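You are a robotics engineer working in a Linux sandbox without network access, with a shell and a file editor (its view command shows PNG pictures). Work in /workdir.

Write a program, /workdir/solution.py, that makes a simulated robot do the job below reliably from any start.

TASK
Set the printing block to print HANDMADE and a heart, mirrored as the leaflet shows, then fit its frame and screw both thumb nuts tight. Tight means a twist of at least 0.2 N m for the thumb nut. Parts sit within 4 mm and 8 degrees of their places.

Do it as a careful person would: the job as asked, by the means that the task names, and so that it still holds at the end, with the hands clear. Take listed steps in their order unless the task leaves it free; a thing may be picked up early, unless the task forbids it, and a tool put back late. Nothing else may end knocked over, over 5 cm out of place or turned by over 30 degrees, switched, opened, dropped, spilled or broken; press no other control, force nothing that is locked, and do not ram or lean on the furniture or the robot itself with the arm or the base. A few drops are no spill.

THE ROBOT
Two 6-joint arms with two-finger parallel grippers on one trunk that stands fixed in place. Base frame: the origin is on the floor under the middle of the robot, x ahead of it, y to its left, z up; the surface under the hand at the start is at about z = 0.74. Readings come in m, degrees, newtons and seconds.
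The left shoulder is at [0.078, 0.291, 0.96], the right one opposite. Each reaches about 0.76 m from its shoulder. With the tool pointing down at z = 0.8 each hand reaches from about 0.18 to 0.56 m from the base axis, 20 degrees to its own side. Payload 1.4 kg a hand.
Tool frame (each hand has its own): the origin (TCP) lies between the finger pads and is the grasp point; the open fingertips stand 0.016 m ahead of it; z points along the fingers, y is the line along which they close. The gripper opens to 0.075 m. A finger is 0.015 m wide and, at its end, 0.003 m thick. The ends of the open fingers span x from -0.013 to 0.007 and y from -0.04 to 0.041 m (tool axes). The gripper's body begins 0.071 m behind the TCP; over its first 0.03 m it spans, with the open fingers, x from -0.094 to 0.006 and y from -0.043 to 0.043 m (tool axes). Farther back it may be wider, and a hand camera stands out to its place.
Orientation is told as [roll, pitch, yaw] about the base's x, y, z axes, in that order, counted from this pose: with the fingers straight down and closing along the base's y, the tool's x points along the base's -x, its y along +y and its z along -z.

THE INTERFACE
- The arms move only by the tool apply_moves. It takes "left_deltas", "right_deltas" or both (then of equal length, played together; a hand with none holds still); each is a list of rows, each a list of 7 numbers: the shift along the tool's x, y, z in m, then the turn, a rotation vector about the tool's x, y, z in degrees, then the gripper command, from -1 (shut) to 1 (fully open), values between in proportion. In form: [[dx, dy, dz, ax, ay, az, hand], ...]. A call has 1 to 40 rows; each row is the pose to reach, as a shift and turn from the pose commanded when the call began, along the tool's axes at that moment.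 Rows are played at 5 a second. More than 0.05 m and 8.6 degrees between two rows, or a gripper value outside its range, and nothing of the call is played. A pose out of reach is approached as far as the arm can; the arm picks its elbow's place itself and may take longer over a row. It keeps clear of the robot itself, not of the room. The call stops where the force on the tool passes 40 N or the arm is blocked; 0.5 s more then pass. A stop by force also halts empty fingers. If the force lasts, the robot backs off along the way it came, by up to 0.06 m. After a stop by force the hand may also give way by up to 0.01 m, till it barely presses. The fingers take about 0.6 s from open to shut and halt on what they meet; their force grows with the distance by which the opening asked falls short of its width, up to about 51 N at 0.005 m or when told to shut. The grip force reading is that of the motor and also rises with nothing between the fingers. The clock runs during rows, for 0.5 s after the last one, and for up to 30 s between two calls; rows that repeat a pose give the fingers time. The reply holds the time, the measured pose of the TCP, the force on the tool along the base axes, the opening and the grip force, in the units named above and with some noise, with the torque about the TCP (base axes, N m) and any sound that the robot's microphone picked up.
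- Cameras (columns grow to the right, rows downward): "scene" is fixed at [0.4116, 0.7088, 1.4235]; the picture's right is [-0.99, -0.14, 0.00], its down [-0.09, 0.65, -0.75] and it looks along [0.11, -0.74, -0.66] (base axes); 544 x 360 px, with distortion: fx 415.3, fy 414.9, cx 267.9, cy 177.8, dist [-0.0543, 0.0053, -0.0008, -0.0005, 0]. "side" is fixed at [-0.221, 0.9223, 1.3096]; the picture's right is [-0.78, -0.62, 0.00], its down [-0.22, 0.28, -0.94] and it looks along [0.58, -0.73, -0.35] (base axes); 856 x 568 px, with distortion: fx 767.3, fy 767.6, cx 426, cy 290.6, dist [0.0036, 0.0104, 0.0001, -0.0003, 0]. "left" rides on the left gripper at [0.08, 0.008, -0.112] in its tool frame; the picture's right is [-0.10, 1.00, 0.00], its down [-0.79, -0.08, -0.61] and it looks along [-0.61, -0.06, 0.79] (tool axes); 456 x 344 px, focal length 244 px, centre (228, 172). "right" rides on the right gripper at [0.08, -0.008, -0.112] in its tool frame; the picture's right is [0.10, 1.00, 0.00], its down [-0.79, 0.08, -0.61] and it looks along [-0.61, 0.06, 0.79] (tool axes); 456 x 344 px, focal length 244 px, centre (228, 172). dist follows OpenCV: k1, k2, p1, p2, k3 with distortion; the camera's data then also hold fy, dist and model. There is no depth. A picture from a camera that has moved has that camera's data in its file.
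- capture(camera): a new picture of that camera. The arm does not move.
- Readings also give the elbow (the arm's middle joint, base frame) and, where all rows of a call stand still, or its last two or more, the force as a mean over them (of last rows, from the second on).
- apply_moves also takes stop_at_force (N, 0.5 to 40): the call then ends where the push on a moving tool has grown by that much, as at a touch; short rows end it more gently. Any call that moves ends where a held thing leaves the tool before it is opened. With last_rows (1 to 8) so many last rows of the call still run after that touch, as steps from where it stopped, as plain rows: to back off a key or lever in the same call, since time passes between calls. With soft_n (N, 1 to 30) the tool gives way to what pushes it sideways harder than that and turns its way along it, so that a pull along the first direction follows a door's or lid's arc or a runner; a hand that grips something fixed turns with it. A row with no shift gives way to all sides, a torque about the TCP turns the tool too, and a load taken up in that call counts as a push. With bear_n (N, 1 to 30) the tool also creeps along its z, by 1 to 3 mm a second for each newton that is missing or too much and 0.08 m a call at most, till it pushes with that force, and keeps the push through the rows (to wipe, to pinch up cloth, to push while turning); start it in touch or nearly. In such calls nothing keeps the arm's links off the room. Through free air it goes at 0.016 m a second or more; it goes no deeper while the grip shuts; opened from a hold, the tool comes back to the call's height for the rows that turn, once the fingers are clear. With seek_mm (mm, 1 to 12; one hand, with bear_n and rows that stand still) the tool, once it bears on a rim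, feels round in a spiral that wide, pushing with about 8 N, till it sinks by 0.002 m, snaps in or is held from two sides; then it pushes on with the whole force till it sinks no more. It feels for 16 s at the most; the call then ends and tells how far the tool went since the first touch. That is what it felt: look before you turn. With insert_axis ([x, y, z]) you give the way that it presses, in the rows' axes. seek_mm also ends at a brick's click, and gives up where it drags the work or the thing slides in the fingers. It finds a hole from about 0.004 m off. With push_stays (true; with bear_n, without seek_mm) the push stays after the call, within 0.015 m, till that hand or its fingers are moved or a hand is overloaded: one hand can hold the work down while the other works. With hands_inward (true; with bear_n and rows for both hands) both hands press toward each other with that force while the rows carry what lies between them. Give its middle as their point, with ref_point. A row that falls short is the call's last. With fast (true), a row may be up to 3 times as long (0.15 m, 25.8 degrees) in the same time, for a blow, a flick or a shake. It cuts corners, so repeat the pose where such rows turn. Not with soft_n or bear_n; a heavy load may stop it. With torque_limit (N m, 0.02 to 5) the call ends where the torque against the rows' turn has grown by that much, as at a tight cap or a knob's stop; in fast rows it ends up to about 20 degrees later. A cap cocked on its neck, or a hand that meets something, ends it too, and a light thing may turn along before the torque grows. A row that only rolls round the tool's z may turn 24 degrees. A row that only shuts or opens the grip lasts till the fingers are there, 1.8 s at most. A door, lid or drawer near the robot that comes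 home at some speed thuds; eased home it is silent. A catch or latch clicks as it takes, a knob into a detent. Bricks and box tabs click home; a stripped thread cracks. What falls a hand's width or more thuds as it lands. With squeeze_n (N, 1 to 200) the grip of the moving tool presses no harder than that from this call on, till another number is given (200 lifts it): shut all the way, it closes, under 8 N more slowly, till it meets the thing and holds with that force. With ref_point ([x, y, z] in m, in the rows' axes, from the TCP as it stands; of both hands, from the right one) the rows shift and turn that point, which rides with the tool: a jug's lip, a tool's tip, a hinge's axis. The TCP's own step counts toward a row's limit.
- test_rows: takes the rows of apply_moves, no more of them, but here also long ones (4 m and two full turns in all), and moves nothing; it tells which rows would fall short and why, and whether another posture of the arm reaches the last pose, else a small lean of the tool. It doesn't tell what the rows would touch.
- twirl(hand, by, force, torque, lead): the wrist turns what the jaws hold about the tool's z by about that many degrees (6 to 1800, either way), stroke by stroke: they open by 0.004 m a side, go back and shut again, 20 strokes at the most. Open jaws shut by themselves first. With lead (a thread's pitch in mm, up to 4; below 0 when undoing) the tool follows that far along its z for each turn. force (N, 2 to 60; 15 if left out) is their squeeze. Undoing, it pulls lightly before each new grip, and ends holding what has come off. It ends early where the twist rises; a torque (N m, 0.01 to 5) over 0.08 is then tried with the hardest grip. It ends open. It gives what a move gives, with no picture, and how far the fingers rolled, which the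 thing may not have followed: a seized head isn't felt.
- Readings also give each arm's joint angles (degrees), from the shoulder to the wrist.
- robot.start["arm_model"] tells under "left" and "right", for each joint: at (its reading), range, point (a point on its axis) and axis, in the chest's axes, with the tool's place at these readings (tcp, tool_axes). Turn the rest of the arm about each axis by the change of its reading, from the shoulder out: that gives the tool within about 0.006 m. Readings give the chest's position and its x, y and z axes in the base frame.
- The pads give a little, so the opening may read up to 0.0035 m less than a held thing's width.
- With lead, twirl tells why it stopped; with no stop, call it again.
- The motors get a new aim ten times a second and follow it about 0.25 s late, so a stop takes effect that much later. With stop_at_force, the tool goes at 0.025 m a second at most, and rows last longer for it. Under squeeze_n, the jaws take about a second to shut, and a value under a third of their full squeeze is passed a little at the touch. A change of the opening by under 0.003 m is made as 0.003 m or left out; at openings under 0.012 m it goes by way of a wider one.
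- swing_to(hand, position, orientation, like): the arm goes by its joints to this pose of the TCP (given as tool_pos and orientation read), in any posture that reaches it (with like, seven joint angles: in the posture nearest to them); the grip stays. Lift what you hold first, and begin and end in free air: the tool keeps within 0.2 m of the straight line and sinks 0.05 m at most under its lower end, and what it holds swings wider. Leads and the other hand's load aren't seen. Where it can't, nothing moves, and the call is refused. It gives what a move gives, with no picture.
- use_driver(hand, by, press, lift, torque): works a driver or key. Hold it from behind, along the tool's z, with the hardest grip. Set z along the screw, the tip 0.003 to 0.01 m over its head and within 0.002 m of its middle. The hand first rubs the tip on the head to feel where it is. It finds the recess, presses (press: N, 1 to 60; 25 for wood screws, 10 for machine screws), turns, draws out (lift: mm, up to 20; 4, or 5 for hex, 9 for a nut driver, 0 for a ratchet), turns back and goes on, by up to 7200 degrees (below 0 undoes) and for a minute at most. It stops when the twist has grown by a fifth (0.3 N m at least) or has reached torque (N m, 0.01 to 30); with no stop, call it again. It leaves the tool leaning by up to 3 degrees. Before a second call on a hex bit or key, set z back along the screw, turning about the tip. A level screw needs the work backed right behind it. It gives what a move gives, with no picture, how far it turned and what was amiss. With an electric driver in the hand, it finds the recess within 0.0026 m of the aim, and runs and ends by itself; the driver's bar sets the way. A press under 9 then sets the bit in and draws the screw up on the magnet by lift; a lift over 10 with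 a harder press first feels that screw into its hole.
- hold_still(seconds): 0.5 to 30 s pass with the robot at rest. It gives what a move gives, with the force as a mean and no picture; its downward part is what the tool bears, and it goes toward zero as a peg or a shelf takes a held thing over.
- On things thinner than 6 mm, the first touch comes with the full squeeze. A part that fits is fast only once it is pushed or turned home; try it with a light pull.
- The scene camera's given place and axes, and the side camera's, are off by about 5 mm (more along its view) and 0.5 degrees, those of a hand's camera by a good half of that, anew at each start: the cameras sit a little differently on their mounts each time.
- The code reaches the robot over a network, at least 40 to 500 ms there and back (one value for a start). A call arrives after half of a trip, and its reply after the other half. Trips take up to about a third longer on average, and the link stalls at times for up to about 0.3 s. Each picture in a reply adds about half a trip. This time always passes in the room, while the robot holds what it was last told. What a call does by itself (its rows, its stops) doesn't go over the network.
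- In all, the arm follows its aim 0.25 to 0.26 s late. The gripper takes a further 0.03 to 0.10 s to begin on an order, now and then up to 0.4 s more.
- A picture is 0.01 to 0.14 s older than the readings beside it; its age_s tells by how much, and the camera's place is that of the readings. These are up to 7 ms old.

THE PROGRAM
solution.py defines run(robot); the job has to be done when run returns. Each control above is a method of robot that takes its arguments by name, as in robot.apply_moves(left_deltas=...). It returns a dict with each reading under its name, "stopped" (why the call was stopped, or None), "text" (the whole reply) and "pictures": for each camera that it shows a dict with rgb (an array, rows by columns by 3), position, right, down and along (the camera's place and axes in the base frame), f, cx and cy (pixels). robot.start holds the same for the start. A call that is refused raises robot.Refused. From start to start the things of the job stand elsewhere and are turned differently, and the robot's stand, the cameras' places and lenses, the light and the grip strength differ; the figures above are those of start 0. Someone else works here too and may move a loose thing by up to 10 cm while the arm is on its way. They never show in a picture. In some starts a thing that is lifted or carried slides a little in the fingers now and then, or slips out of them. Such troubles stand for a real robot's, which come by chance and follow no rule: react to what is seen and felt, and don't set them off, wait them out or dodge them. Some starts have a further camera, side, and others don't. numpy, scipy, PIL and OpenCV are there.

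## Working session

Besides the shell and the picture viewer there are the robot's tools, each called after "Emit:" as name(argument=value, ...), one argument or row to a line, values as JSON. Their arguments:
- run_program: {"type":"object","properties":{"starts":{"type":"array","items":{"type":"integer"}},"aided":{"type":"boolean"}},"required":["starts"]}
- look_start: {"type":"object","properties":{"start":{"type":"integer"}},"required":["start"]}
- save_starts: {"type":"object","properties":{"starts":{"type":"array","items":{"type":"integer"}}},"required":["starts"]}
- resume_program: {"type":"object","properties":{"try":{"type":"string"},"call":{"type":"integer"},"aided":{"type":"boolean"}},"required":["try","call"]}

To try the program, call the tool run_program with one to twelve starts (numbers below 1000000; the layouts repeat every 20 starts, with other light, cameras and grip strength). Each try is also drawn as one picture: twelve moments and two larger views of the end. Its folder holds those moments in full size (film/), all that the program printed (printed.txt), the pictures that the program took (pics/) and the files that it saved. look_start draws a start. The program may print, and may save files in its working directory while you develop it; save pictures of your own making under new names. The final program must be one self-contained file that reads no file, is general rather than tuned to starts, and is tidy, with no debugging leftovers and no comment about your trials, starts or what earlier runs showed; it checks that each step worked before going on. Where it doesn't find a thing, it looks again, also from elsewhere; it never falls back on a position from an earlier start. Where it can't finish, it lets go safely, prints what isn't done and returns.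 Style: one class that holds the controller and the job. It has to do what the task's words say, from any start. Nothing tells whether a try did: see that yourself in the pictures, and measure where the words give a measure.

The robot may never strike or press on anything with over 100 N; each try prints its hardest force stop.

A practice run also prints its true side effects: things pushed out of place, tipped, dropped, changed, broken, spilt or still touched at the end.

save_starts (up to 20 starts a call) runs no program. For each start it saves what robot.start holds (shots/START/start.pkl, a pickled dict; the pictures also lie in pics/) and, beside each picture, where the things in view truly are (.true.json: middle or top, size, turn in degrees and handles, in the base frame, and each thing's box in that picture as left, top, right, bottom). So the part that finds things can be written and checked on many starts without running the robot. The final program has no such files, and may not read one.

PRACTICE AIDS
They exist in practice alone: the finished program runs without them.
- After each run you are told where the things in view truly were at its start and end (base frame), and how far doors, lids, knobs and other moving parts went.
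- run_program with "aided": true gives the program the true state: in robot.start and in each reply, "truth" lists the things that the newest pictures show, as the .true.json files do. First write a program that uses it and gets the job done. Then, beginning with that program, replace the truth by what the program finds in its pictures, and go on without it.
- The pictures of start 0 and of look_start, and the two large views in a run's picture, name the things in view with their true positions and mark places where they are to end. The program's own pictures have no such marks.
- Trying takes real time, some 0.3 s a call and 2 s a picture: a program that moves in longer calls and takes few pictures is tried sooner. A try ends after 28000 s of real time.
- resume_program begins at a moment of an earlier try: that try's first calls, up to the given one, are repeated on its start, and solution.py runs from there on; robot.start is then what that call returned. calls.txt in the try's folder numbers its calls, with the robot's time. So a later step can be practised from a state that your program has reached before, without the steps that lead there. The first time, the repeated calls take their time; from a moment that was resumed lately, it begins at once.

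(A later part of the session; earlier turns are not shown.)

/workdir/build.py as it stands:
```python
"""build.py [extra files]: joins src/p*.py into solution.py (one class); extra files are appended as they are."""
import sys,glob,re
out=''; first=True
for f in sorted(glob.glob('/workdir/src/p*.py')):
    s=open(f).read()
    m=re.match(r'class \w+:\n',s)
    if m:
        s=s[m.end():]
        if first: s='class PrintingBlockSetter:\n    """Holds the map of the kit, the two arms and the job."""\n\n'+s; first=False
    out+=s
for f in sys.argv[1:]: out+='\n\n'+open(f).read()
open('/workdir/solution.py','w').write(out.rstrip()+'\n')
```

Emit:
run_program(
  starts=[532,552,572,550],
  aided=true,
)

```text
start 532: the program ran to its end; ended at 848 s after 472 calls; force stops 0; side effects: none; picture: runs/064_start532/film.png
truly, at the start (base frame, m): type holder middle [0.471, 0.06, 0.768], turned -91.0 degrees; letter h block middle [0.549, -0.126, 0.766], turned -85.0 degrees; letter a block middle [0.485, 0.305, 0.766], turned -89.0 degrees; letter n block middle [0.554, 0.244, 0.766], turned -94.0 degrees; letter d block middle [0.414, 0.246, 0.766], turned -87.0 degrees; letter m block middle [0.479, -0.125, 0.766], turned -95.0 degrees; letter a block middle [0.478, -0.185, 0.766], turned -88.0 degrees; letter d block middle [0.548, -0.186, 0.766], turned 86.0 degrees; letter e block middle [0.409, -0.124, 0.766], turned 92.0 degrees; heart block middle [0.484, 0.245, 0.766], turned 89.0 degrees; locking frame middle [0.606, 0.058, 0.763], turned -91.0 degrees; thumb nut middle [0.399, 0.105, 0.754], turned -91.0 degrees; thumb nut middle [0.398, 0.017, 0.754], turned -91.0 degrees; letter t block middle [0.415, 0.306, 0.766], turned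 -97.0 degrees; letter l block middle [0.555, 0.304, 0.766], turned -86.0 degrees; printing project board middle [0.516, 0.059, 0.751], turned -91.0 degrees
truly, at the end (base frame, m): type holder middle [0.471, 0.059, 0.768], turned -91.0 degrees; letter h block middle [0.47, -0.006, 0.778], turned -91.0 degrees; letter a block middle [0.471, 0.01, 0.778], turned -91.0 degrees; letter n block middle [0.471, 0.026, 0.778], turned -91.0 degrees; letter d block middle [0.471, 0.042, 0.778], turned -91.0 degrees; letter m block middle [0.471, 0.057, 0.778], turned -91.0 degrees; letter a block middle [0.472, 0.073, 0.778], turned -91.0 degrees; letter d block middle [0.472, 0.089, 0.778], turned -91.0 degrees; letter e block middle [0.472, 0.105, 0.778], turned -91.0 degrees; heart block middle [0.472, 0.121, 0.778], turned -91.0 degrees; locking frame middle [0.472, 0.059, 0.775], turned -91.0 degrees; thumb nut middle [0.399, 0.105, 0.754], turned -91.0 degrees; thumb nut middle [0.397, 0.017, 0.754], turned -91.0 degrees; letter t block middle [0.415, 0.305, 0.766], turned -97.0 degrees; letter k block middle [0.408, -0.184, 0.766], turned -91.0 degrees; letter l block middle [0.555, 0.303, 0.766], turned -86.0 degrees
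An attempt to fit the frame failed: the left hand lost its part.
An attempt to fit the frame failed: the frame did not go onto the studs.
The printing block is set. Twist on the nuts: 0.00 and 0.00 N m.

start 552: the program ran to its end; ended at 705 s after 269 calls; force stops 0; side effects: none; picture: runs/064_start552/film.png
truly, at the start (base frame, m): type holder middle [0.471, 0.06, 0.768], turned -91.0 degrees; letter h block middle [0.549, -0.126, 0.766], turned -85.0 degrees; letter a block middle [0.485, 0.305, 0.766], turned -89.0 degrees; letter n block middle [0.554, 0.244, 0.766], turned -94.0 degrees; letter d block middle [0.414, 0.246, 0.766], turned -87.0 degrees; letter m block middle [0.479, -0.125, 0.766], turned -95.0 degrees; letter a block middle [0.478, -0.185, 0.766], turned -88.0 degrees; letter d block middle [0.548, -0.186, 0.766], turned 86.0 degrees; letter e block middle [0.409, -0.124, 0.766], turned 92.0 degrees; heart block middle [0.484, 0.245, 0.766], turned 89.0 degrees; locking frame middle [0.606, 0.058, 0.763], turned -91.0 degrees; thumb nut middle [0.399, 0.105, 0.754], turned -91.0 degrees; thumb nut middle [0.398, 0.017, 0.754], turned -91.0 degrees; letter t block middle [0.415, 0.306, 0.766], turned -97.0 degrees; letter k block middle [0.408, -0.184, 0.766], turned -91.0 degrees; letter l block middle [0.555, 0.304, 0.766], turned -86.0 degrees
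truly, at the end (base frame, m): type holder middle [0.471, 0.06, 0.768], turned -91.0 degrees; letter h block middle [0.47, -0.005, 0.778], turned -91.0 degrees; letter a block middle [0.47, 0.011, 0.778], turned -91.0 degrees; letter n block middle [0.47, 0.027, 0.778], turned -91.0 degrees; letter d block middle [0.471, 0.042, 0.778], turned -91.0 degrees; letter m block middle [0.471, 0.058, 0.778], turned -91.0 degrees; letter a block middle [0.471, 0.074, 0.778], turned -91.0 degrees; letter d block middle [0.472, 0.09, 0.778], turned -91.0 degrees; letter e block middle [0.472, 0.106, 0.778], turned -91.0 degrees; heart block middle [0.472, 0.121, 0.778], turned -91.0 degrees; locking frame middle [0.471, 0.059, 0.775], turned -91.0 degrees; thumb nut middle [0.399, 0.105, 0.754], turned -91.0 degrees; thumb nut middle [0.398, 0.017, 0.754], turned -91.0 degrees; letter t block middle [0.415, 0.306, 0.766], turned -97.0 degrees; letter k block middle [0.408, -0.184, 0.766], turned -91.0 degrees; letter l block middle [0.555, 0.304, 0.766], turned -86.0 degrees
An attempt to fit the frame failed: the left hand lost its part.
An attempt to fit the frame failed: the frame can't be gripped where it seems to lie.
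An attempt to fit the frame failed: the frame is not seen where it should be.
The printing block is set. Twist on the nuts: 0.00 and 0.00 N m.

start 572: the program ran to its end; ended at 658 s after 282 calls; force stops 0; side effects: none; picture: runs/064_start572/film.png
truly, at the start (base frame, m): type holder middle [0.471, 0.06, 0.768], turned -91.0 degrees; letter h block middle [0.549, -0.126, 0.766], turned -85.0 degrees; letter a block middle [0.485, 0.305, 0.766], turned -89.0 degrees; letter n block middle [0.554, 0.244, 0.766], turned -94.0 degrees; letter d block middle [0.414, 0.246, 0.766], turned -87.0 degrees; letter m block middle [0.479, -0.125, 0.766], turned -95.0 degrees; letter a block middle [0.478, -0.185, 0.766], turned -88.0 degrees; letter d block middle [0.548, -0.186, 0.766], turned 86.0 degrees; letter e block middle [0.409, -0.124, 0.766], turned 92.0 degrees; heart block middle [0.484, 0.245, 0.766], turned 89.0 degrees; locking frame middle [0.606, 0.058, 0.763], turned -91.0 degrees; thumb nut middle [0.399, 0.105, 0.754], turned -91.0 degrees; thumb nut middle [0.398, 0.017, 0.754], turned -91.0 degrees; letter t block middle [0.415, 0.306, 0.766], turned -97.0 degrees; letter k block middle [0.408, -0.184, 0.766], turned -91.0 degrees; printing project board middle [0.516, 0.059, 0.751], turned -91.0 degrees
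truly, at the end (base frame, m): type holder middle [0.471, 0.06, 0.768], turned -91.0 degrees; letter h block middle [0.469, -0.004, 0.778], turned -91.0 degrees; letter a block middle [0.47, 0.012, 0.778], turned -91.0 degrees; letter n block middle [0.47, 0.028, 0.778], turned -91.0 degrees; letter d block middle [0.47, 0.044, 0.778], turned -91.0 degrees; letter m block middle [0.47, 0.06, 0.778], turned -91.0 degrees; letter a block middle [0.471, 0.075, 0.778], turned -91.0 degrees; letter d block middle [0.471, 0.091, 0.778], turned -91.0 degrees; letter e block middle [0.471, 0.107, 0.778], turned -91.0 degrees; heart block middle [0.472, 0.123, 0.778], turned -91.0 degrees; locking frame middle [0.471, 0.06, 0.775], turned -91.0 degrees; thumb nut middle [0.399, 0.105, 0.754], turned -91.0 degrees; thumb nut middle [0.397, 0.017, 0.754], turned -91.0 degrees; letter t block middle [0.415, 0.306, 0.766], turned -97.0 degrees; letter k block middle [0.408, -0.184, 0.766], turned -91.0 degrees; letter l block middle [0.555, 0.304, 0.766], turned -86.0 degrees
An attempt to fit the frame failed: the left hand lost its part.
The printing block is set. Twist on the nuts: 0.00 and 0.00 N m.

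start 550: the program ran to its end; ended at 621 s after 272 calls; force stops 0; side effects: none; picture: runs/064_start550/film.png
truly, at the start (base frame, m): type holder middle [0.478, 0.086, 0.768], turned -90.0 degrees; letter h block middle [0.558, -0.099, 0.766], turned -84.0 degrees; letter a block middle [0.488, 0.331, 0.766], turned -88.0 degrees; letter n block middle [0.558, 0.271, 0.766], turned -93.0 degrees; letter d block middle [0.418, 0.271, 0.766], turned -86.0 degrees; letter m block middle [0.488, -0.099, 0.766], turned -94.0 degrees; letter a block middle [0.488, -0.159, 0.766], turned -87.0 degrees; letter d block middle [0.558, -0.159, 0.766], turned 87.0 degrees; letter e block middle [0.418, -0.099, 0.766], turned 93.0 degrees; heart block middle [0.488, 0.271, 0.766], turned 90.0 degrees; locking frame middle [0.613, 0.086, 0.763], turned -90.0 degrees; thumb nut middle [0.405, 0.13, 0.754], turned -90.0 degrees; thumb nut middle [0.405, 0.042, 0.754], turned -90.0 degrees; letter t block middle [0.418, 0.331, 0.766], turned -96.0 degrees; letter k block middle [0.418, -0.159, 0.766], turned -90.0 degrees; letter l block middle [0.558, 0.331, 0.766], turned -85.0 degrees
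truly, at the end (base frame, m): type holder middle [0.478, 0.086, 0.768], turned -90.0 degrees; letter h block middle [0.477, 0.021, 0.778], turned -90.0 degrees; letter a block middle [0.478, 0.037, 0.778], turned -90.0 degrees; letter n block middle [0.478, 0.053, 0.778], turned -90.0 degrees; letter d block middle [0.478, 0.069, 0.778], turned -90.0 degrees; letter m block middle [0.478, 0.085, 0.778], turned -90.0 degrees; letter a block middle [0.478, 0.1, 0.778], turned -90.0 degrees; letter d block middle [0.478, 0.116, 0.778], turned -90.0 degrees; letter e block middle [0.478, 0.132, 0.778], turned -90.0 degrees; heart block middle [0.478, 0.148, 0.778], turned -90.0 degrees; locking frame middle [0.477, 0.086, 0.775], turned -90.0 degrees; thumb nut middle [0.402, 0.13, 0.754], turned -90.0 degrees; thumb nut middle [0.403, 0.042, 0.754], turned -90.0 degrees; letter t block middle [0.418, 0.331, 0.766], turned -96.0 degrees; letter k block middle [0.418, -0.159, 0.766], turned -90.0 degrees; letter l block middle [0.558, 0.331, 0.766], turned -85.0 degrees
An attempt to fit the frame failed: the left hand lost its part.
An attempt to fit the frame failed: the frame can't be gripped where it seems to lie.
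The printing block is set. Twist on the nuts: 0.00 and 0.00 N m.
```

```bash
cd /workdir && for s in 532 552 572 550; do echo == $s $(grep -c WATCH runs/064_start$s/trace.txt) $(grep DROP runs/064_start$s/trace.txt); done; grep -E "WATCH|TROUBLE|DROP|PLAN frame|PRESS" runs/064_start532/trace.txt | cut -c1-170 | sed 's/WATCH \[[^]]*\] ->//'
```

```text
== 532 57 217 DROP at 0.125
== 552 8 205 DROP at 0.09
== 572 16 200 DROP at 0.028
== 550 7 219 DROP at -0.028
210 PLAN frame None left psi -94 slant 41 tilt 10 cost 0.67 None 0.2s
217 DROP at 0.125
220 TROUBLE the left hand lost its part
224 PLAN frame None left psi -92 slant 40 tilt 5 cost 1.87 None 0.2s
236  [-0.8  6.9 61.7  2.1 -0.1  1.1] 58 0.45 ('true', array([-2.05,  5.98, 65.  ]), 5, -90.0)
240  [-3.2 -4.4 50.5 -1.3 -0.2 -1. ] 71 0.64 ('true', array([-1.98, -3.02, 51.  ]), 5, -91.0)
245  [ 0.9 -0.9 48.7 -0.5 -1.7  0. ] 63 0.89 ('true', array([ 2.  ,  0.01, 50.  ]), 5, -90.0)
248  [ 1.2 -2.7 46.9 -1.1 -1.3  0.3] 63 0.91 ('true', array([ 2.02, -1.98, 48.  ]), 4, -91.0)
253  [-1.4 -0.6 46.  -0.1 -0.5 -0.4] 67 0.98 ('true', array([-1.  , -0.01, 48.  ]), 2, -91.0)
256  [ 0.6 -0.7 40.7  0.  -1.2  0.2] 68 0.97 ('true', array([ 0., -0., 43.]), 2, -91.0)
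261  [ 0.   1.  39.8  0.3 -0.6  0.2] 57 0.99 ('true', array([-1.01,  0.99, 43.  ]), 0, -91.0)
264  [ 2.6 -2.4 39.9 -0.2  0.2  0.2] 54 0.98 ('true', array([ 2.02, -1.98, 43.  ]), 1, -91.0)
269  [-0.3  0.3 40.4  0.1  0.1 -0.3] 55 0.99 ('true', array([-1.  , -0.01, 44.  ]), 0, -91.0)
272  [ 0.6  0.6 39.2 -1.4 -0.3 -0.2] 62 0.9 ('true', array([-0.01,  1.  , 43.  ]), 1, -91.0)
277  [-1.2 -2.1 46.4  1.2  0.4  0.1] 64 0.98 ('true', array([-0.99, -2.01, 49.  ]), 1, -91.0)
280  [ 0.9 -4.5 43.   1.9  0.6  0.1] 68 0.88 ('true', array([ 1.03, -3.99, 46.  ]), 2, -91.0)
285  [-0.8 -1.3 48.3  0.2 -0.2 -0.1] 58 0.91 ('true', array([-0.99, -1.01, 51.  ]), 0, -91.0)
288  [ 0.6 -3.1 44.9 -0.8 -0.5 -0.2] 58 0.99 ('true', array([ 0.03, -3.  , 47.  ]), 1, -91.0)
293  [-1.7 -3.  46.9  0.8  0.5 -0.2] 65 0.91 ('true', array([-1.97, -3.02, 50.  ]), 1, -91.0)
297  [-0.7 -0.7 48.   0.7 -0.1  0.4] 57 1.0 ('true', array([-0.99, -1.01, 50.  ]), 0, -91.0)
300  [-0.1  0.6 40.5 -0.3  0.   0.1] 57 0.98 ('true', array([-0.01,  1.  , 43.  ]), 0, -91.0)
303  [ 0.1 -0.5 40.9  0.2  0.1  0. ] 59 0.95 ('true', array([ 0., -0., 43.]), 0, -91.0)
306  [ 1.9 -1.5 40.3 -0.8 -0.1  0.5] 62 0.96 ('true', array([ 2.01, -0.98, 43.  ]), 1, -90.0)
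311  [-1.8 -1.5 46.2 -0.   0.8  0. ] 64 0.99 ('true', array([-1.98, -2.02, 49.  ]), 1, -91.0)
314  [ 1.2 -3.8 43.3  1.5 -0.1 -0. ] 65 0.97 ('true', array([ 1.04, -3.99, 45.  ]), 2, -91.0)
319  [ 1.3 -0.1 46.7  0.8 -0.8 -0.2] 60 1.0 ('true', array([ 1.  ,  0.01, 49.  ]), 1, -91.0)
322  [-0.4  0.9 41.1  0.  -0.3 -0.2] 57 1.0 ('true', array([-0.01,  1.  , 44.  ]), 0, -91.0)
326  [-0.3  0.7 40.9 -0.2 -0.2 -0.3] 57 0.99 ('true', array([-0.01,  1.  , 44.  ]), 0, -91.0)
329  [ 2.8 -3.1 40.1 -1.  -0.2  0. ] 57 0.91 ('true', array([ 2.03, -2.98, 43.  ]), 1, -91.0)
332  [-2.2 -2.8 47.1  0.2  0.7  0.3] 64 1.0 ('true', array([-1.97, -3.02, 50.  ]), 1, -91.0)
335  [ 0.4 -0.9 48.4  0.2  0.5  0.3] 63 1.0 ('true', array([ 0.01, -1.  , 51.  ]), 1, -91.0)
338  [ 0.7 -1.2 40.6  0.  -0.1  0.1] 71 0.96 ('true', array([ 1.01, -0.99, 43.  ]), 0, -91.0)
341  [ 0.  -1.1 41.2  0.   0.1  0.1] 65 0.97 ('true', array([ 0.01, -1.  , 44.  ]), 0, -91.0)
344  [ 1.2 -1.3 40.  -0.7 -0.3  0. ] 70 0.94 ('true', array([ 1.01, -0.99, 43.  ]), 1, -91.0)
349  [-0.1 -3.8 42.8  1.8  0.2  0.5] 70 0.86 ('true', array([ 1.03, -3.99, 44.  ]), 1, -91.0)
352  [-0.1  0.5 42.6 -0.4  0.4 -0.1] 66 0.99 ('true', array([ 0.99,  1.01, 43.  ]), 1, -91.0)
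355  [ 1.3 -1.6 41.9 -0.8  0.1 -0.5] 70 0.95 ('true', array([ 2.02, -1.98, 43.  ]), 1, -91.0)
358  [-0.9 -1.6 44.9  0.6  0.3 -0.2] 66 0.99 ('true', array([-0.99, -2.01, 46.  ]), 1, -91.0)
361  [ 2.4 -2.6 44.3 -1.2 -1.1 -0.4] 64 0.98 ('true', array([ 3.02, -1.98, 46.  ]), 1, -91.0)
366  [-0.9  0.2 44.6  0.5 -0.4  0.1] 65 1.0 ('true', array([-0.99, -1.01, 47.  ]), 1, -91.0)
369  [-0.5 -1.7 41.4 -0.4 -0.  -0.3] 60 0.99 ('true', array([ 0.02, -2.  , 44.  ]), 1, -91.0)
374  [-1.8 -1.2 47.7  0.9  0.6  0.3] 65 1.0 ('true', array([-1.98, -2.02, 50.  ]), 1, -91.0)
377  [ 0.5 -3.2 44.1 -0.  -0.6 -0.2] 68 0.99 ('true', array([ 1.02, -2.99, 46.  ]), 1, -91.0)
380  [-2.  -1.9 48.1  0.3 -0.3 -0. ] 65 1.0 ('true', array([-1.98, -2.02, 50.  ]), 1, -91.0)
384  [ 0.4 -1.6 47.4  0.4 -0.3  0.1] 60 1.0 ('true', array([ 0.02, -2.  , 50.  ]), 1, -91.0)
387  [-0.8 -1.2 41.4 -0.4  0.  -0.1] 59 0.99 ('true', array([-0.99, -1.01, 44.  ]), 0, -91.0)
392  [-1.8 -1.8 47.6  0.1  0.3  0.1] 65 1.0 ('true', array([-1.99, -2.01, 50.  ]), 1, -91.0)
395  [ 0.5 -3.2 45.7  1.4 -1.1  0.1] 60 0.91 ('true', array([ 1.03, -3.99, 47.  ]), 1, -91.0)
400  [ 0.9 -0.3 46.6  0.1 -0.1  0.3] 61 0.91 ('true', array([ 1.01, -0.99, 49.  ]), 1, -91.0)
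405  [-1.2 -3.3 49.5  0.2  0.1 -0. ] 57 1.0 ('true', array([-0.97, -4.01, 51.  ]), 1, -91.0)
409  [ 0.3 -0.2 47.9 -0.2 -0.5 -0. ] 62 0.91 ('true', array([ 0., -0., 50.]), 1, -91.0)
412  [ 0.1 -0.1 40.2 -1.4 -0.2 -0.6] 60 0.86 ('true', array([ 0., -0., 44.]), 1, -91.0)
417  [-0.9 -2.4 46.   0.4  0.2  0.2] 66 1.0 ('true', array([-0.98, -3.01, 49.  ]), 1, -91.0)
421  [-1.  -1.  49.4  1.1  0.4  0.9] 62 0.91 ('true', array([-0.99, -2.01, 52.  ]), 2, -91.0)
424  [ 0.8 -1.2 48.7 -0.1 -0.2 -0.2] 63 1.0 ('true', array([ 1.01, -1.99, 51.  ]), 1, -92.0)
427  [ 1.7 -1.2 43.3  0.3 -1.3 -0.7] 62 1.0 ('true', array([ 1.01, -2.  , 47.  ]), 0, -92.0)
427 TROUBLE the frame did not go onto the studs
435 PLAN frame None left psi -94 slant 41 tilt 10 cost 0.67 None 0.2s
446  [-1.4 -1.1 63.   0.2 -0.5  0.5] 56 0.83 ('true', array([-0.99, -1.01, 65.  ]), 0, -90.0)
450  [ 0.7 -1.2 48.6  0.1 -0.1  0.2] 60 0.92 ('true', array([ 1.01, -0.99, 51.  ]), 0, -91.0)
453  [-0.1 -0.3 38.1 -0.1 -0.1  0. ] 54 0.86 ('true', array([ 0.01, -1.  , 41.  ]), 0, -91.0)
456  [ 1.  -1.  41.7 -0.2 -0.2 -0.1] 65 0.88 ('true', array([ 1.01, -1.99, 44.  ]), 0, -91.0)
459  [ 0.1  0.6 35.1 -0.6  0.   0.2] 58 0.9 ('true', array([ 0., -0., 37.]), 1, -91.0)
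466 PRESS left -0.3 ('true', array([ 1.  ,  0.01, 27.  ]), 0, -91.0)
471 PRESS right 0.8 ('true', array([ 1.  ,  0.01, 27.  ]), 0, -91.0)
```

```bash
cd /workdir && python3 build.py && awk 'length>120' solution.py | wc -l && python3 -c "import solution" && cp solution.py solution_v13_tidy.py && rm -rf src_v13 && cp -r src src_v13 && (python3 -m pyflakes solution.py 2>/dev/null; true) && grep -nE "open\(|pickle|truth|print\(" solution.py; wc -l solution.py
```

```text
0
1942:        print(f"An attempt to {name} failed: {trouble}.")
1963:        print(f"Not done: {'; '.join(undone)}." if undone else
1968 solution.py
```

Emit:
run_program(
  starts=[612,613,614,615,616,617,618,619,620,621,622,623],
)

```text
start 612: the program ran to its end; ended at 1269 s after 546 calls; force stops 0; side effects: none; picture: runs/065_start612/film.png
truly, at the start (base frame, m): type holder middle [0.471, 0.06, 0.768], turned -91.0 degrees; letter h block middle [0.549, -0.126, 0.766], turned -85.0 degrees; letter a block middle [0.485, 0.305, 0.766], turned -89.0 degrees; letter n block middle [0.554, 0.244, 0.766], turned -94.0 degrees; letter d block middle [0.414, 0.246, 0.766], turned -87.0 degrees; letter m block middle [0.479, -0.125, 0.766], turned -95.0 degrees; letter a block middle [0.478, -0.185, 0.766], turned -88.0 degrees; letter d block middle [0.548, -0.186, 0.766], turned 86.0 degrees; letter e block middle [0.409, -0.124, 0.766], turned 92.0 degrees; heart block middle [0.484, 0.245, 0.766], turned 89.0 degrees; locking frame middle [0.606, 0.058, 0.763], turned -91.0 degrees; thumb nut middle [0.399, 0.105, 0.754], turned -91.0 degrees; thumb nut middle [0.398, 0.017, 0.754], turned -91.0 degrees; letter t block middle [0.415, 0.306, 0.766], turned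 -97.0 degrees; letter l block middle [0.555, 0.304, 0.766], turned -86.0 degrees; printing project board middle [0.516, 0.059, 0.751], turned -91.0 degrees
truly, at the end (base frame, m): type holder middle [0.472, 0.06, 0.768], turned -94.0 degrees; letter h block middle [0.468, -0.004, 0.778], turned -94.0 degrees; letter a block middle [0.469, 0.012, 0.778], turned -94.0 degrees; letter n block middle [0.47, 0.028, 0.778], turned -94.0 degrees; letter d block middle [0.471, 0.043, 0.778], turned -94.0 degrees; letter m block middle [0.472, 0.059, 0.778], turned -94.0 degrees; letter a block middle [0.473, 0.075, 0.778], turned -94.0 degrees; letter d block middle [0.474, 0.091, 0.778], turned -94.0 degrees; letter e block middle [0.475, 0.107, 0.778], turned -94.0 degrees; heart block middle [0.476, 0.122, 0.778], turned -94.0 degrees; locking frame middle [0.472, 0.06, 0.775], turned -94.0 degrees; thumb nut middle [0.479, 0.17, 0.784], turned -93.0 degrees; thumb nut middle [0.465, -0.049, 0.784], turned -112.0 degrees; letter t block middle [0.415, 0.306, 0.766], turned -97.0 degrees; letter k block middle [0.408, -0.184, 0.766], turned -91.0 degrees; letter l block middle [0.555, 0.304, 0.766], turned -86.0 degrees
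The printing block is set. Twist on the nuts: 0.38 and 0.40 N m.

start 613: the program ran to its end; ended at 1263 s after 665 calls; force stops 0; side effects: none; picture: runs/065_start613/film.png
truly, at the start (base frame, m): type holder middle [0.467, 0.038, 0.768], turned -92.0 degrees; letter h block middle [0.542, -0.15, 0.766], turned -86.0 degrees; letter a block middle [0.484, 0.282, 0.766], turned -90.0 degrees; letter n block middle [0.552, 0.22, 0.766], turned -95.0 degrees; letter d block middle [0.413, 0.224, 0.766], turned -88.0 degrees; letter m block middle [0.472, -0.148, 0.766], turned -96.0 degrees; letter a block middle [0.47, -0.208, 0.766], turned -89.0 degrees; letter d block middle [0.54, -0.21, 0.766], turned 85.0 degrees; letter e block middle [0.402, -0.146, 0.766], turned 91.0 degrees; heart block middle [0.483, 0.222, 0.766], turned 88.0 degrees; locking frame middle [0.602, 0.034, 0.763], turned -92.0 degrees; thumb nut middle [0.395, 0.084, 0.754], turned -92.0 degrees; thumb nut middle [0.393, -0.004, 0.754], turned -92.0 degrees; letter t block middle [0.414, 0.284, 0.766], turned -98.0 degrees; letter l block middle [0.554, 0.28, 0.766], turned -87.0 degrees; letter k block middle [0.4, -0.206, 0.766], turned -92.0 degrees
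truly, at the end (base frame, m): type holder middle [0.469, 0.037, 0.768], turned -93.0 degrees; letter h block middle [0.467, -0.027, 0.778], turned -93.0 degrees; letter a block middle [0.467, -0.011, 0.778], turned -93.0 degrees; letter n block middle [0.468, 0.005, 0.778], turned -93.0 degrees; letter d block middle [0.469, 0.021, 0.778], turned -93.0 degrees; letter m block middle [0.47, 0.037, 0.778], turned -92.0 degrees; letter a block middle [0.47, 0.053, 0.778], turned -92.0 degrees; letter d block middle [0.471, 0.069, 0.778], turned -92.0 degrees; letter e block middle [0.472, 0.085, 0.778], turned -93.0 degrees; heart block middle [0.472, 0.101, 0.778], turned -93.0 degrees; locking frame middle [0.469, 0.037, 0.775], turned -93.0 degrees; thumb nut middle [0.475, 0.147, 0.784], turned -83.0 degrees; thumb nut middle [0.464, -0.073, 0.784], turned -68.0 degrees; letter t block middle [0.414, 0.284, 0.766], turned -98.0 degrees; letter k block middle [0.4, -0.206, 0.766], turned -92.0 degrees; letter l block middle [0.554, 0.28, 0.766], turned -87.0 degrees
An attempt to fit the frame failed: the frame did not go onto the studs.
The printing block is set. Twist on the nuts: 0.39 and 0.40 N m.

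start 614: the program ran to its end; ended at 1214 s after 520 calls; force stops 0; side effects: none; picture: runs/065_start614/film.png
truly, at the start (base frame, m): type holder middle [0.471, 0.066, 0.768], turned -91.0 degrees; letter h block middle [0.546, -0.12, 0.766], turned -85.0 degrees; letter a block middle [0.487, 0.311, 0.766], turned -89.0 degrees; letter n block middle [0.555, 0.249, 0.766], turned -94.0 degrees; letter d block middle [0.415, 0.253, 0.766], turned -87.0 degrees; letter m block middle [0.476, -0.119, 0.766], turned -95.0 degrees; letter a block middle [0.475, -0.179, 0.766], turned -88.0 degrees; letter d block middle [0.545, -0.18, 0.766], turned 86.0 degrees; letter e block middle [0.406, -0.117, 0.766], turned 92.0 degrees; heart block middle [0.485, 0.251, 0.766], turned 89.0 degrees; locking frame middle [0.606, 0.063, 0.763], turned -91.0 degrees; thumb nut middle [0.399, 0.112, 0.754], turned -91.0 degrees; thumb nut middle [0.397, 0.024, 0.754], turned -91.0 degrees; letter t block middle [0.417, 0.313, 0.766], turned -97.0 degrees; letter l block middle [0.557, 0.309, 0.766], turned -86.0 degrees; printing project board middle [0.516, 0.065, 0.751], turned -91.0 degrees
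truly, at the end (base frame, m): type holder middle [0.471, 0.066, 0.768], turned -93.0 degrees; letter h block middle [0.467, 0.002, 0.778], turned -93.0 degrees; letter a block middle [0.468, 0.018, 0.778], turned -93.0 degrees; letter n block middle [0.469, 0.033, 0.778], turned -93.0 degrees; letter d block middle [0.47, 0.049, 0.778], turned -93.0 degrees; letter m block middle [0.47, 0.065, 0.778], turned -93.0 degrees; letter a block middle [0.471, 0.081, 0.778], turned -93.0 degrees; letter d block middle [0.472, 0.097, 0.778], turned -93.0 degrees; letter e block middle [0.473, 0.113, 0.778], turned -93.0 degrees; heart block middle [0.474, 0.129, 0.778], turned -94.0 degrees; locking frame middle [0.47, 0.066, 0.775], turned -93.0 degrees; thumb nut middle [0.477, 0.176, 0.784], turned -125.0 degrees; thumb nut middle [0.465, -0.044, 0.784], turned -113.0 degrees; letter t block middle [0.417, 0.313, 0.766], turned -97.0 degrees; letter k block middle [0.405, -0.178, 0.766], turned -91.0 degrees; letter l block middle [0.557, 0.309, 0.766], turned -86.0 degrees
The printing block is set. Twist on the nuts: 0.42 and 0.42 N m.

start 615: the program ran to its end; ended at 1228 s after 591 calls; force stops 0; side effects: none; picture: runs/065_start615/film.png
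truly, at the start (base frame, m): type holder middle [0.47, 0.083, 0.768], turned -87.0 degrees; letter h block middle [0.56, -0.097, 0.766], turned -81.0 degrees; letter a block middle [0.465, 0.328, 0.766], turned -85.0 degrees; letter n block middle [0.538, 0.272, 0.766], turned -90.0 degrees; letter d block middle [0.399, 0.264, 0.766], turned -83.0 degrees; letter m block middle [0.491, -0.101, 0.766], turned -91.0 degrees; letter a block middle [0.494, -0.161, 0.766], turned -84.0 degrees; letter d block middle [0.564, -0.157, 0.766], turned 90.0 degrees; letter e block middle [0.421, -0.105, 0.766], turned 96.0 degrees; heart block middle [0.468, 0.268, 0.766], turned 93.0 degrees; locking frame middle [0.604, 0.091, 0.763], turned -87.0 degrees; thumb nut middle [0.394, 0.123, 0.754], turned -87.0 degrees; thumb nut middle [0.399, 0.035, 0.754], turned -87.0 degrees; letter t block middle [0.395, 0.324, 0.766], turned -93.0 degrees; printing project board middle [0.514, 0.086, 0.751], turned -87.0 degrees; letter l block middle [0.535, 0.332, 0.766], turned -82.0 degrees
truly, at the end (base frame, m): type holder middle [0.469, 0.076, 0.768], turned -87.0 degrees; letter h block middle [0.472, 0.012, 0.778], turned -87.0 degrees; letter a block middle [0.471, 0.028, 0.778], turned -87.0 degrees; letter n block middle [0.47, 0.044, 0.778], turned -87.0 degrees; letter d block middle [0.469, 0.06, 0.778], turned -87.0 degrees; letter m block middle [0.469, 0.076, 0.778], turned -87.0 degrees; letter a block middle [0.468, 0.091, 0.778], turned -87.0 degrees; letter d block middle [0.467, 0.107, 0.778], turned -87.0 degrees; letter e block middle [0.466, 0.123, 0.778], turned -87.0 degrees; heart block middle [0.465, 0.139, 0.778], turned -87.0 degrees; locking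 frame middle [0.468, 0.076, 0.775], turned -87.0 degrees; thumb nut middle [0.463, 0.186, 0.784], turned -110.0 degrees; thumb nut middle [0.474, -0.033, 0.784], turned -141.0 degrees; letter t block middle [0.395, 0.323, 0.766], turned -93.0 degrees; letter l block middle [0.535, 0.331, 0.766], turned -82.0 degrees; letter k block middle [0.425, -0.166, 0.766], turned -87.0 degrees
An attempt to set the left nut on its stud failed: the nut lies otherwise than planned.
An attempt to set the right nut on its stud failed: the nut is not seen where it should be.
The printing block is set. Twist on the nuts: 0.38 and 0.42 N m.

start 616: the program ran to its end; ended at 1364 s after 575 calls; force stops 0; side effects: none; picture: runs/065_start616/film.png
truly, at the start (base frame, m): type holder middle [0.491, 0.058, 0.768], turned -88.0 degrees; letter h block middle [0.577, -0.124, 0.766], turned -82.0 degrees; letter a block middle [0.493, 0.304, 0.766], turned -86.0 degrees; letter n block middle [0.565, 0.246, 0.766], turned -91.0 degrees; letter d block middle [0.425, 0.241, 0.766], turned -84.0 degrees; letter m block middle [0.507, -0.126, 0.766], turned -92.0 degrees; letter a block middle [0.509, -0.186, 0.766], turned -85.0 degrees; letter d block middle [0.579, -0.184, 0.766], turned 89.0 degrees; letter e block middle [0.437, -0.128, 0.766], turned 95.0 degrees; heart block middle [0.495, 0.244, 0.766], turned 92.0 degrees; locking frame middle [0.626, 0.063, 0.763], turned -88.0 degrees; thumb nut middle [0.417, 0.1, 0.754], turned -88.0 degrees; thumb nut middle [0.419, 0.012, 0.754], turned -88.0 degrees; letter t block middle [0.423, 0.301, 0.766], turned -94.0 degrees; letter k block middle [0.439, -0.188, 0.766], turned -88.0 degrees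; printing project board middle [0.536, 0.06, 0.751], turned -88.0 degrees
truly, at the end (base frame, m): type holder middle [0.49, 0.055, 0.768], turned -89.0 degrees; letter h block middle [0.491, -0.009, 0.778], turned -89.0 degrees; letter a block middle [0.491, 0.006, 0.778], turned -89.0 degrees; letter n block middle [0.491, 0.022, 0.778], turned -89.0 degrees; letter d block middle [0.49, 0.038, 0.778], turned -89.0 degrees; letter m block middle [0.49, 0.054, 0.778], turned -89.0 degrees; letter a block middle [0.49, 0.07, 0.778], turned -89.0 degrees; letter d block middle [0.49, 0.085, 0.778], turned -89.0 degrees; letter e block middle [0.489, 0.101, 0.778], turned -89.0 degrees; heart block middle [0.489, 0.117, 0.778], turned -89.0 degrees; locking frame middle [0.49, 0.054, 0.775], turned -89.0 degrees; thumb nut middle [0.489, 0.165, 0.784], turned -136.0 degrees; thumb nut middle [0.492, -0.055, 0.784], turned -106.0 degrees; letter t block middle [0.423, 0.301, 0.766], turned -94.0 degrees; letter k block middle [0.439, -0.188, 0.766], turned -88.0 degrees; letter l block middle [0.563, 0.306, 0.766], turned -83.0 degrees
The printing block is set. Twist on the nuts: 0.41 and 0.37 N m.

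start 617: the program ran to its end; ended at 1223 s after 527 calls; force stops 0; side effects: none; picture: runs/065_start617/film.png
truly, at the start (base frame, m): type holder middle [0.469, 0.061, 0.768], turned -87.0 degrees; letter h block middle [0.558, -0.119, 0.766], turned -81.0 degrees; letter a block middle [0.467, 0.307, 0.766], turned -85.0 degrees; letter n block middle [0.54, 0.25, 0.766], turned -90.0 degrees; letter d block middle [0.4, 0.243, 0.766], turned -83.0 degrees; letter m block middle [0.489, -0.123, 0.766], turned -91.0 degrees; letter a block middle [0.492, -0.183, 0.766], turned -84.0 degrees; letter d block middle [0.561, -0.179, 0.766], turned 90.0 degrees; letter e block middle [0.419, -0.126, 0.766], turned 96.0 degrees; heart block middle [0.47, 0.247, 0.766], turned 93.0 degrees; locking frame middle [0.604, 0.068, 0.763], turned -87.0 degrees; thumb nut middle [0.394, 0.102, 0.754], turned -87.0 degrees; thumb nut middle [0.399, 0.014, 0.754], turned -87.0 degrees; letter t block middle [0.397, 0.303, 0.766], turned -93.0 degrees; letter l block middle [0.537, 0.31, 0.766], turned -82.0 degrees; printing project board middle [0.514, 0.064, 0.751], turned -87.0 degrees
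truly, at the end (base frame, m): type holder middle [0.472, 0.061, 0.768], turned -89.0 degrees; letter h block middle [0.473, -0.004, 0.778], turned -89.0 degrees; letter a block middle [0.473, 0.012, 0.778], turned -89.0 degrees; letter n block middle [0.473, 0.028, 0.778], turned -89.0 degrees; letter d block middle [0.472, 0.044, 0.778], turned -89.0 degrees; letter m block middle [0.472, 0.059, 0.778], turned -89.0 degrees; letter a block middle [0.471, 0.075, 0.778], turned -89.0 degrees; letter d block middle [0.471, 0.091, 0.778], turned -89.0 degrees; letter e block middle [0.471, 0.107, 0.778], turned -89.0 degrees; heart block middle [0.471, 0.123, 0.778], turned -89.0 degrees; locking frame middle [0.472, 0.06, 0.775], turned -89.0 degrees; thumb nut middle [0.47, 0.171, 0.784], turned -84.0 degrees; thumb nut middle [0.474, -0.049, 0.784], turned -125.0 degrees; letter t block middle [0.398, 0.303, 0.766], turned -93.0 degrees; letter k block middle [0.422, -0.187, 0.766], turned -87.0 degrees; letter l block middle [0.538, 0.31, 0.766], turned -82.0 degrees
An attempt to set the E in place 8 failed: the block is not seen where it should be.
The printing block is set. Twist on the nuts: 0.41 and 0.40 N m.

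start 618: the program ran to its end; ended at 1493 s after 584 calls; force stops 0; side effects: none; picture: runs/065_start618/film.png
truly, at the start (base frame, m): type holder middle [0.486, 0.044, 0.768], turned -90.0 degrees; letter h block middle [0.565, -0.141, 0.766], turned -84.0 degrees; letter a block middle [0.497, 0.289, 0.766], turned -88.0 degrees; letter n block middle [0.566, 0.229, 0.766], turned -93.0 degrees; letter d block middle [0.426, 0.229, 0.766], turned -86.0 degrees; letter m block middle [0.495, -0.141, 0.766], turned -94.0 degrees; letter a block middle [0.495, -0.201, 0.766], turned -87.0 degrees; letter d block middle [0.565, -0.201, 0.766], turned 87.0 degrees; letter e block middle [0.425, -0.141, 0.766], turned 93.0 degrees; heart block middle [0.496, 0.229, 0.766], turned 90.0 degrees; locking frame middle [0.621, 0.044, 0.763], turned -90.0 degrees; thumb nut middle [0.413, 0.089, 0.754], turned -90.0 degrees; thumb nut middle [0.412, 0.001, 0.754], turned -90.0 degrees; letter t block middle [0.427, 0.289, 0.766], turned -96.0 degrees; letter l block middle [0.567, 0.289, 0.766], turned -85.0 degrees; printing project board middle [0.531, 0.044, 0.751], turned -90.0 degrees
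truly, at the end (base frame, m): type holder middle [0.488, 0.041, 0.768], turned -90.0 degrees; letter h block middle [0.487, -0.023, 0.778], turned -90.0 degrees; letter a block middle [0.487, -0.007, 0.778], turned -90.0 degrees; letter n block middle [0.487, 0.008, 0.778], turned -90.0 degrees; letter d block middle [0.487, 0.024, 0.778], turned -90.0 degrees; letter m block middle [0.487, 0.04, 0.778], turned -90.0 degrees; letter a block middle [0.488, 0.056, 0.778], turned -90.0 degrees; letter d block middle [0.488, 0.072, 0.778], turned -90.0 degrees; letter e block middle [0.488, 0.088, 0.778], turned -90.0 degrees; heart block middle [0.488, 0.104, 0.778], turned -91.0 degrees; locking frame middle [0.487, 0.041, 0.775], turned -90.0 degrees; thumb nut middle [0.488, 0.151, 0.784], turned -108.0 degrees; thumb nut middle [0.487, -0.069, 0.784], turned -136.0 degrees; letter t block middle [0.427, 0.29, 0.766], turned -96.0 degrees; letter k block middle [0.425, -0.2, 0.766], turned -90.0 degrees; letter l block middle [0.567, 0.289, 0.766], turned -85.0 degrees
An attempt to set the heart in place 9 failed: the fingers would catch the next block.
An attempt to fit the frame failed: the left hand lost its part.
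An attempt to fit the frame failed: the frame is not seen where it should be.
An attempt to set the right nut on its stud failed: the right hand lost its part.
The printing block is set. Twist on the nuts: 0.37 and 0.42 N m.

start 619: the program ran to its end; ended at 1237 s after 530 calls; force stops 0; side effects: none; picture: runs/065_start619/film.png
truly, at the start (base frame, m): type holder middle [0.485, 0.025, 0.768], turned -87.0 degrees; letter h block middle [0.574, -0.156, 0.766], turned -81.0 degrees; letter a block middle [0.484, 0.27, 0.766], turned -85.0 degrees; letter n block middle [0.557, 0.214, 0.766], turned -90.0 degrees; letter d block middle [0.417, 0.207, 0.766], turned -83.0 degrees; letter m block middle [0.504, -0.159, 0.766], turned -91.0 degrees; letter a block middle [0.507, -0.219, 0.766], turned -84.0 degrees; letter d block middle [0.577, -0.216, 0.766], turned 90.0 degrees; letter e block middle [0.434, -0.162, 0.766], turned 96.0 degrees; heart block middle [0.487, 0.211, 0.766], turned 93.0 degrees; locking frame middle [0.62, 0.031, 0.763], turned -87.0 degrees; thumb nut middle [0.411, 0.066, 0.754], turned -87.0 degrees; thumb nut middle [0.415, -0.022, 0.754], turned -87.0 degrees; letter t block middle [0.414, 0.267, 0.766], turned -93.0 degrees; letter k block middle [0.437, -0.222, 0.766], turned -87.0 degrees; printing project board middle [0.53, 0.027, 0.751], turned -87.0 degrees
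truly, at the end (base frame, m): type holder middle [0.49, 0.022, 0.768], turned -90.0 degrees; letter h block middle [0.49, -0.042, 0.778], turned -90.0 degrees; letter a block middle [0.49, -0.026, 0.778], turned -90.0 degrees; letter n block middle [0.49, -0.01, 0.778], turned -90.0 degrees; letter d block middle [0.49, 0.006, 0.778], turned -90.0 degrees; letter m block middle [0.49, 0.022, 0.778], turned -90.0 degrees; letter a block middle [0.49, 0.037, 0.778], turned -90.0 degrees; letter d block middle [0.49, 0.053, 0.778], turned -90.0 degrees; letter e block middle [0.49, 0.069, 0.778], turned -90.0 degrees; heart block middle [0.49, 0.085, 0.778], turned -90.0 degrees; locking frame middle [0.49, 0.022, 0.775], turned -90.0 degrees; thumb nut middle [0.491, 0.132, 0.784], turned -42.0 degrees; thumb nut middle [0.49, -0.088, 0.784], turned -122.0 degrees; letter t block middle [0.414, 0.267, 0.766], turned -93.0 degrees; letter k block middle [0.437, -0.222, 0.766], turned -87.0 degrees; letter l block middle [0.554, 0.274, 0.766], turned -82.0 degrees
The printing block is set. Twist on the nuts: 0.44 and 0.39 N m.

start 620: the program ran to its end; ended at 1412 s after 519 calls; force stops 0; side effects: none; picture: runs/065_start620/film.png
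truly, at the start (base frame, m): type holder middle [0.478, 0.076, 0.768], turned -89.0 degrees; letter h block middle [0.561, -0.107, 0.766], turned -83.0 degrees; letter a block middle [0.484, 0.322, 0.766], turned -87.0 degrees; letter n block middle [0.555, 0.263, 0.766], turned -92.0 degrees; letter d block middle [0.415, 0.26, 0.766], turned -85.0 degrees; letter m block middle [0.491, -0.108, 0.766], turned -93.0 degrees; letter a block middle [0.492, -0.168, 0.766], turned -86.0 degrees; letter d block middle [0.562, -0.167, 0.766], turned 88.0 degrees; letter e block middle [0.421, -0.11, 0.766], turned 94.0 degrees; heart block middle [0.485, 0.262, 0.766], turned 91.0 degrees; locking frame middle [0.613, 0.079, 0.763], turned -89.0 degrees; thumb nut middle [0.404, 0.119, 0.754], turned -89.0 degrees; thumb nut middle [0.406, 0.031, 0.754], turned -89.0 degrees; letter t block middle [0.414, 0.32, 0.766], turned -95.0 degrees; printing project board middle [0.523, 0.077, 0.751], turned -89.0 degrees; letter l block middle [0.554, 0.323, 0.766], turned -84.0 degrees
truly, at the end (base frame, m): type holder middle [0.48, 0.075, 0.768], turned -92.0 degrees; letter h block middle [0.478, 0.012, 0.778], turned -92.0 degrees; letter a block middle [0.478, 0.028, 0.778], turned -92.0 degrees; letter n block middle [0.479, 0.044, 0.778], turned -92.0 degrees; letter d block middle [0.479, 0.06, 0.778], turned -92.0 degrees; letter m block middle [0.48, 0.076, 0.778], turned -92.0 degrees; letter a block middle [0.48, 0.092, 0.778], turned -92.0 degrees; letter d block middle [0.48, 0.107, 0.778], turned -92.0 degrees; letter e block middle [0.481, 0.123, 0.778], turned -91.0 degrees; heart block middle [0.481, 0.139, 0.778], turned -92.0 degrees; locking frame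 middle [0.48, 0.076, 0.775], turned -92.0 degrees; thumb nut middle [0.483, 0.185, 0.784], turned -100.0 degrees; thumb nut middle [0.476, -0.035, 0.784], turned -112.0 degrees; letter t block middle [0.414, 0.32, 0.766], turned -95.0 degrees; letter k block middle [0.422, -0.17, 0.766], turned -89.0 degrees; letter l block middle [0.554, 0.323, 0.766], turned -84.0 degrees
The printing block is set. Twist on the nuts: 0.36 and 0.43 N m.

start 621: the program ran to its end; ended at 1100 s after 505 calls; force stops 0; side effects: none; picture: runs/065_start621/film.png
truly, at the start (base frame, m): type holder middle [0.492, 0.023, 0.768], turned -90.0 degrees; letter h block middle [0.572, -0.161, 0.766], turned -84.0 degrees; letter a block middle [0.501, 0.268, 0.766], turned -88.0 degrees; letter n block middle [0.571, 0.209, 0.766], turned -93.0 degrees; letter d block middle [0.431, 0.208, 0.766], turned -86.0 degrees; letter m block middle [0.502, -0.162, 0.766], turned -94.0 degrees; letter a block middle [0.502, -0.222, 0.766], turned -87.0 degrees; letter d block middle [0.572, -0.221, 0.766], turned 87.0 degrees; letter e block middle [0.432, -0.162, 0.766], turned 93.0 degrees; heart block middle [0.501, 0.208, 0.766], turned 90.0 degrees; locking frame middle [0.627, 0.024, 0.763], turned -90.0 degrees; thumb nut middle [0.418, 0.067, 0.754], turned -90.0 degrees; thumb nut middle [0.419, -0.021, 0.754], turned -90.0 degrees; letter k block middle [0.432, -0.222, 0.766], turned -90.0 degrees; letter t block middle [0.431, 0.268, 0.766], turned -96.0 degrees; letter l block middle [0.571, 0.269, 0.766], turned -85.0 degrees
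truly, at the end (base frame, m): type holder middle [0.495, 0.023, 0.768], turned -92.0 degrees; letter h block middle [0.493, -0.04, 0.778], turned -92.0 degrees; letter a block middle [0.494, -0.025, 0.778], turned -92.0 degrees; letter n block middle [0.494, -0.009, 0.778], turned -92.0 degrees; letter d block middle [0.495, 0.007, 0.778], turned -92.0 degrees; letter m block middle [0.495, 0.023, 0.778], turned -92.0 degrees; letter a block middle [0.496, 0.039, 0.778], turned -93.0 degrees; letter d block middle [0.497, 0.055, 0.778], turned -93.0 degrees; letter e block middle [0.497, 0.07, 0.778], turned -93.0 degrees; heart block middle [0.498, 0.086, 0.778], turned -92.0 degrees; locking frame middle [0.495, 0.023, 0.775], turned -92.0 degrees; thumb nut middle [0.499, 0.133, 0.784], turned -48.0 degrees; thumb nut middle [0.492, -0.086, 0.784], turned -134.0 degrees; letter t block middle [0.431, 0.268, 0.766], turned -96.0 degrees; letter k block middle [0.432, -0.221, 0.766], turned -90.0 degrees; letter l block middle [0.571, 0.269, 0.766], turned -85.0 degrees
The printing block is set. Twist on the nuts: 0.38 and 0.47 N m.

start 622: the program ran to its end; ended at 1309 s after 512 calls; force stops 0; side effects: none; picture: runs/065_start622/film.png
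truly, at the start (base frame, m): type holder middle [0.479, 0.082, 0.768], turned -91.0 degrees; letter h block middle [0.556, -0.105, 0.766], turned -85.0 degrees; letter a block middle [0.493, 0.326, 0.766], turned -89.0 degrees; letter n block middle [0.562, 0.265, 0.766], turned -94.0 degrees; letter d block middle [0.422, 0.268, 0.766], turned -87.0 degrees; letter m block middle [0.486, -0.104, 0.766], turned -95.0 degrees; letter a block middle [0.485, -0.164, 0.766], turned -88.0 degrees; letter d block middle [0.555, -0.165, 0.766], turned 86.0 degrees; letter e block middle [0.416, -0.102, 0.766], turned 92.0 degrees; heart block middle [0.492, 0.266, 0.766], turned 89.0 degrees; locking frame middle [0.614, 0.079, 0.763], turned -91.0 degrees; thumb nut middle [0.407, 0.127, 0.754], turned -91.0 degrees; thumb nut middle [0.406, 0.039, 0.754], turned -91.0 degrees; letter t block middle [0.423, 0.328, 0.766], turned -97.0 degrees; letter l block middle [0.563, 0.325, 0.766], turned -86.0 degrees; printing project board middle [0.524, 0.081, 0.751], turned -91.0 degrees
truly, at the end (base frame, m): type holder middle [0.479, 0.082, 0.768], turned -93.0 degrees; letter h block middle [0.476, 0.018, 0.778], turned -93.0 degrees; letter a block middle [0.477, 0.034, 0.778], turned -93.0 degrees; letter n block middle [0.478, 0.049, 0.778], turned -93.0 degrees; letter d block middle [0.478, 0.065, 0.778], turned -93.0 degrees; letter m block middle [0.479, 0.081, 0.778], turned -93.0 degrees; letter a block middle [0.48, 0.097, 0.778], turned -93.0 degrees; letter d block middle [0.481, 0.113, 0.778], turned -93.0 degrees; letter e block middle [0.482, 0.128, 0.778], turned -93.0 degrees; heart block middle [0.483, 0.144, 0.778], turned -93.0 degrees; locking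 frame middle [0.48, 0.082, 0.775], turned -93.0 degrees; thumb nut middle [0.485, 0.192, 0.784], turned -65.0 degrees; thumb nut middle [0.474, -0.028, 0.784], turned -107.0 degrees; letter t block middle [0.423, 0.328, 0.766], turned -97.0 degrees; letter k block middle [0.415, -0.162, 0.766], turned -91.0 degrees; letter l block middle [0.563, 0.325, 0.766], turned -86.0 degrees
The printing block is set. Twist on the nuts: 0.42 and 0.43 N m.

start 623: the program ran to its end; ended at 1083 s after 502 calls; force stops 0; side effects: none; picture: runs/065_start623/film.png
truly, at the start (base frame, m): type holder middle [0.474, 0.006, 0.768], turned -88.0 degrees; letter h block middle [0.559, -0.176, 0.766], turned -82.0 degrees; letter a block middle [0.476, 0.252, 0.766], turned -86.0 degrees; letter n block middle [0.548, 0.194, 0.766], turned -91.0 degrees; letter d block middle [0.408, 0.19, 0.766], turned -84.0 degrees; letter m block middle [0.489, -0.178, 0.766], turned -92.0 degrees; letter a block middle [0.491, -0.238, 0.766], turned -85.0 degrees; letter d block middle [0.561, -0.236, 0.766], turned 89.0 degrees; letter e block middle [0.419, -0.18, 0.766], turned 95.0 degrees; heart block middle [0.478, 0.192, 0.766], turned 92.0 degrees; locking frame middle [0.608, 0.01, 0.763], turned -88.0 degrees; thumb nut middle [0.399, 0.048, 0.754], turned -88.0 degrees; thumb nut middle [0.402, -0.04, 0.754], turned -88.0 degrees; letter t block middle [0.407, 0.25, 0.766], turned -94.0 degrees; letter l block middle [0.546, 0.254, 0.766], turned -83.0 degrees; letter k block middle [0.421, -0.24, 0.766], turned -88.0 degrees
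truly, at the end (base frame, m): type holder middle [0.476, 0.002, 0.768], turned -91.0 degrees; letter h block middle [0.474, -0.063, 0.778], turned -91.0 degrees; letter a block middle [0.475, -0.047, 0.778], turned -91.0 degrees; letter n block middle [0.475, -0.031, 0.778], turned -91.0 degrees; letter d block middle [0.476, -0.015, 0.778], turned -91.0 degrees; letter m block middle [0.476, 0.0, 0.778], turned -91.0 degrees; letter a block middle [0.476, 0.016, 0.778], turned -91.0 degrees; letter d block middle [0.477, 0.032, 0.778], turned -91.0 degrees; letter e block middle [0.477, 0.048, 0.778], turned -91.0 degrees; heart block middle [0.477, 0.064, 0.778], turned -91.0 degrees; locking frame middle [0.476, 0.001, 0.775], turned -91.0 degrees; thumb nut middle [0.478, 0.112, 0.784], turned -97.0 degrees; thumb nut middle [0.474, -0.108, 0.784], turned -66.0 degrees; letter t block middle [0.407, 0.25, 0.766], turned -94.0 degrees; letter k block middle [0.421, -0.24, 0.766], turned -88.0 degrees; letter l block middle [0.547, 0.254, 0.766], turned -83.0 degrees
The printing block is set. Twist on the nuts: 0.46 and 0.40 N m.
```

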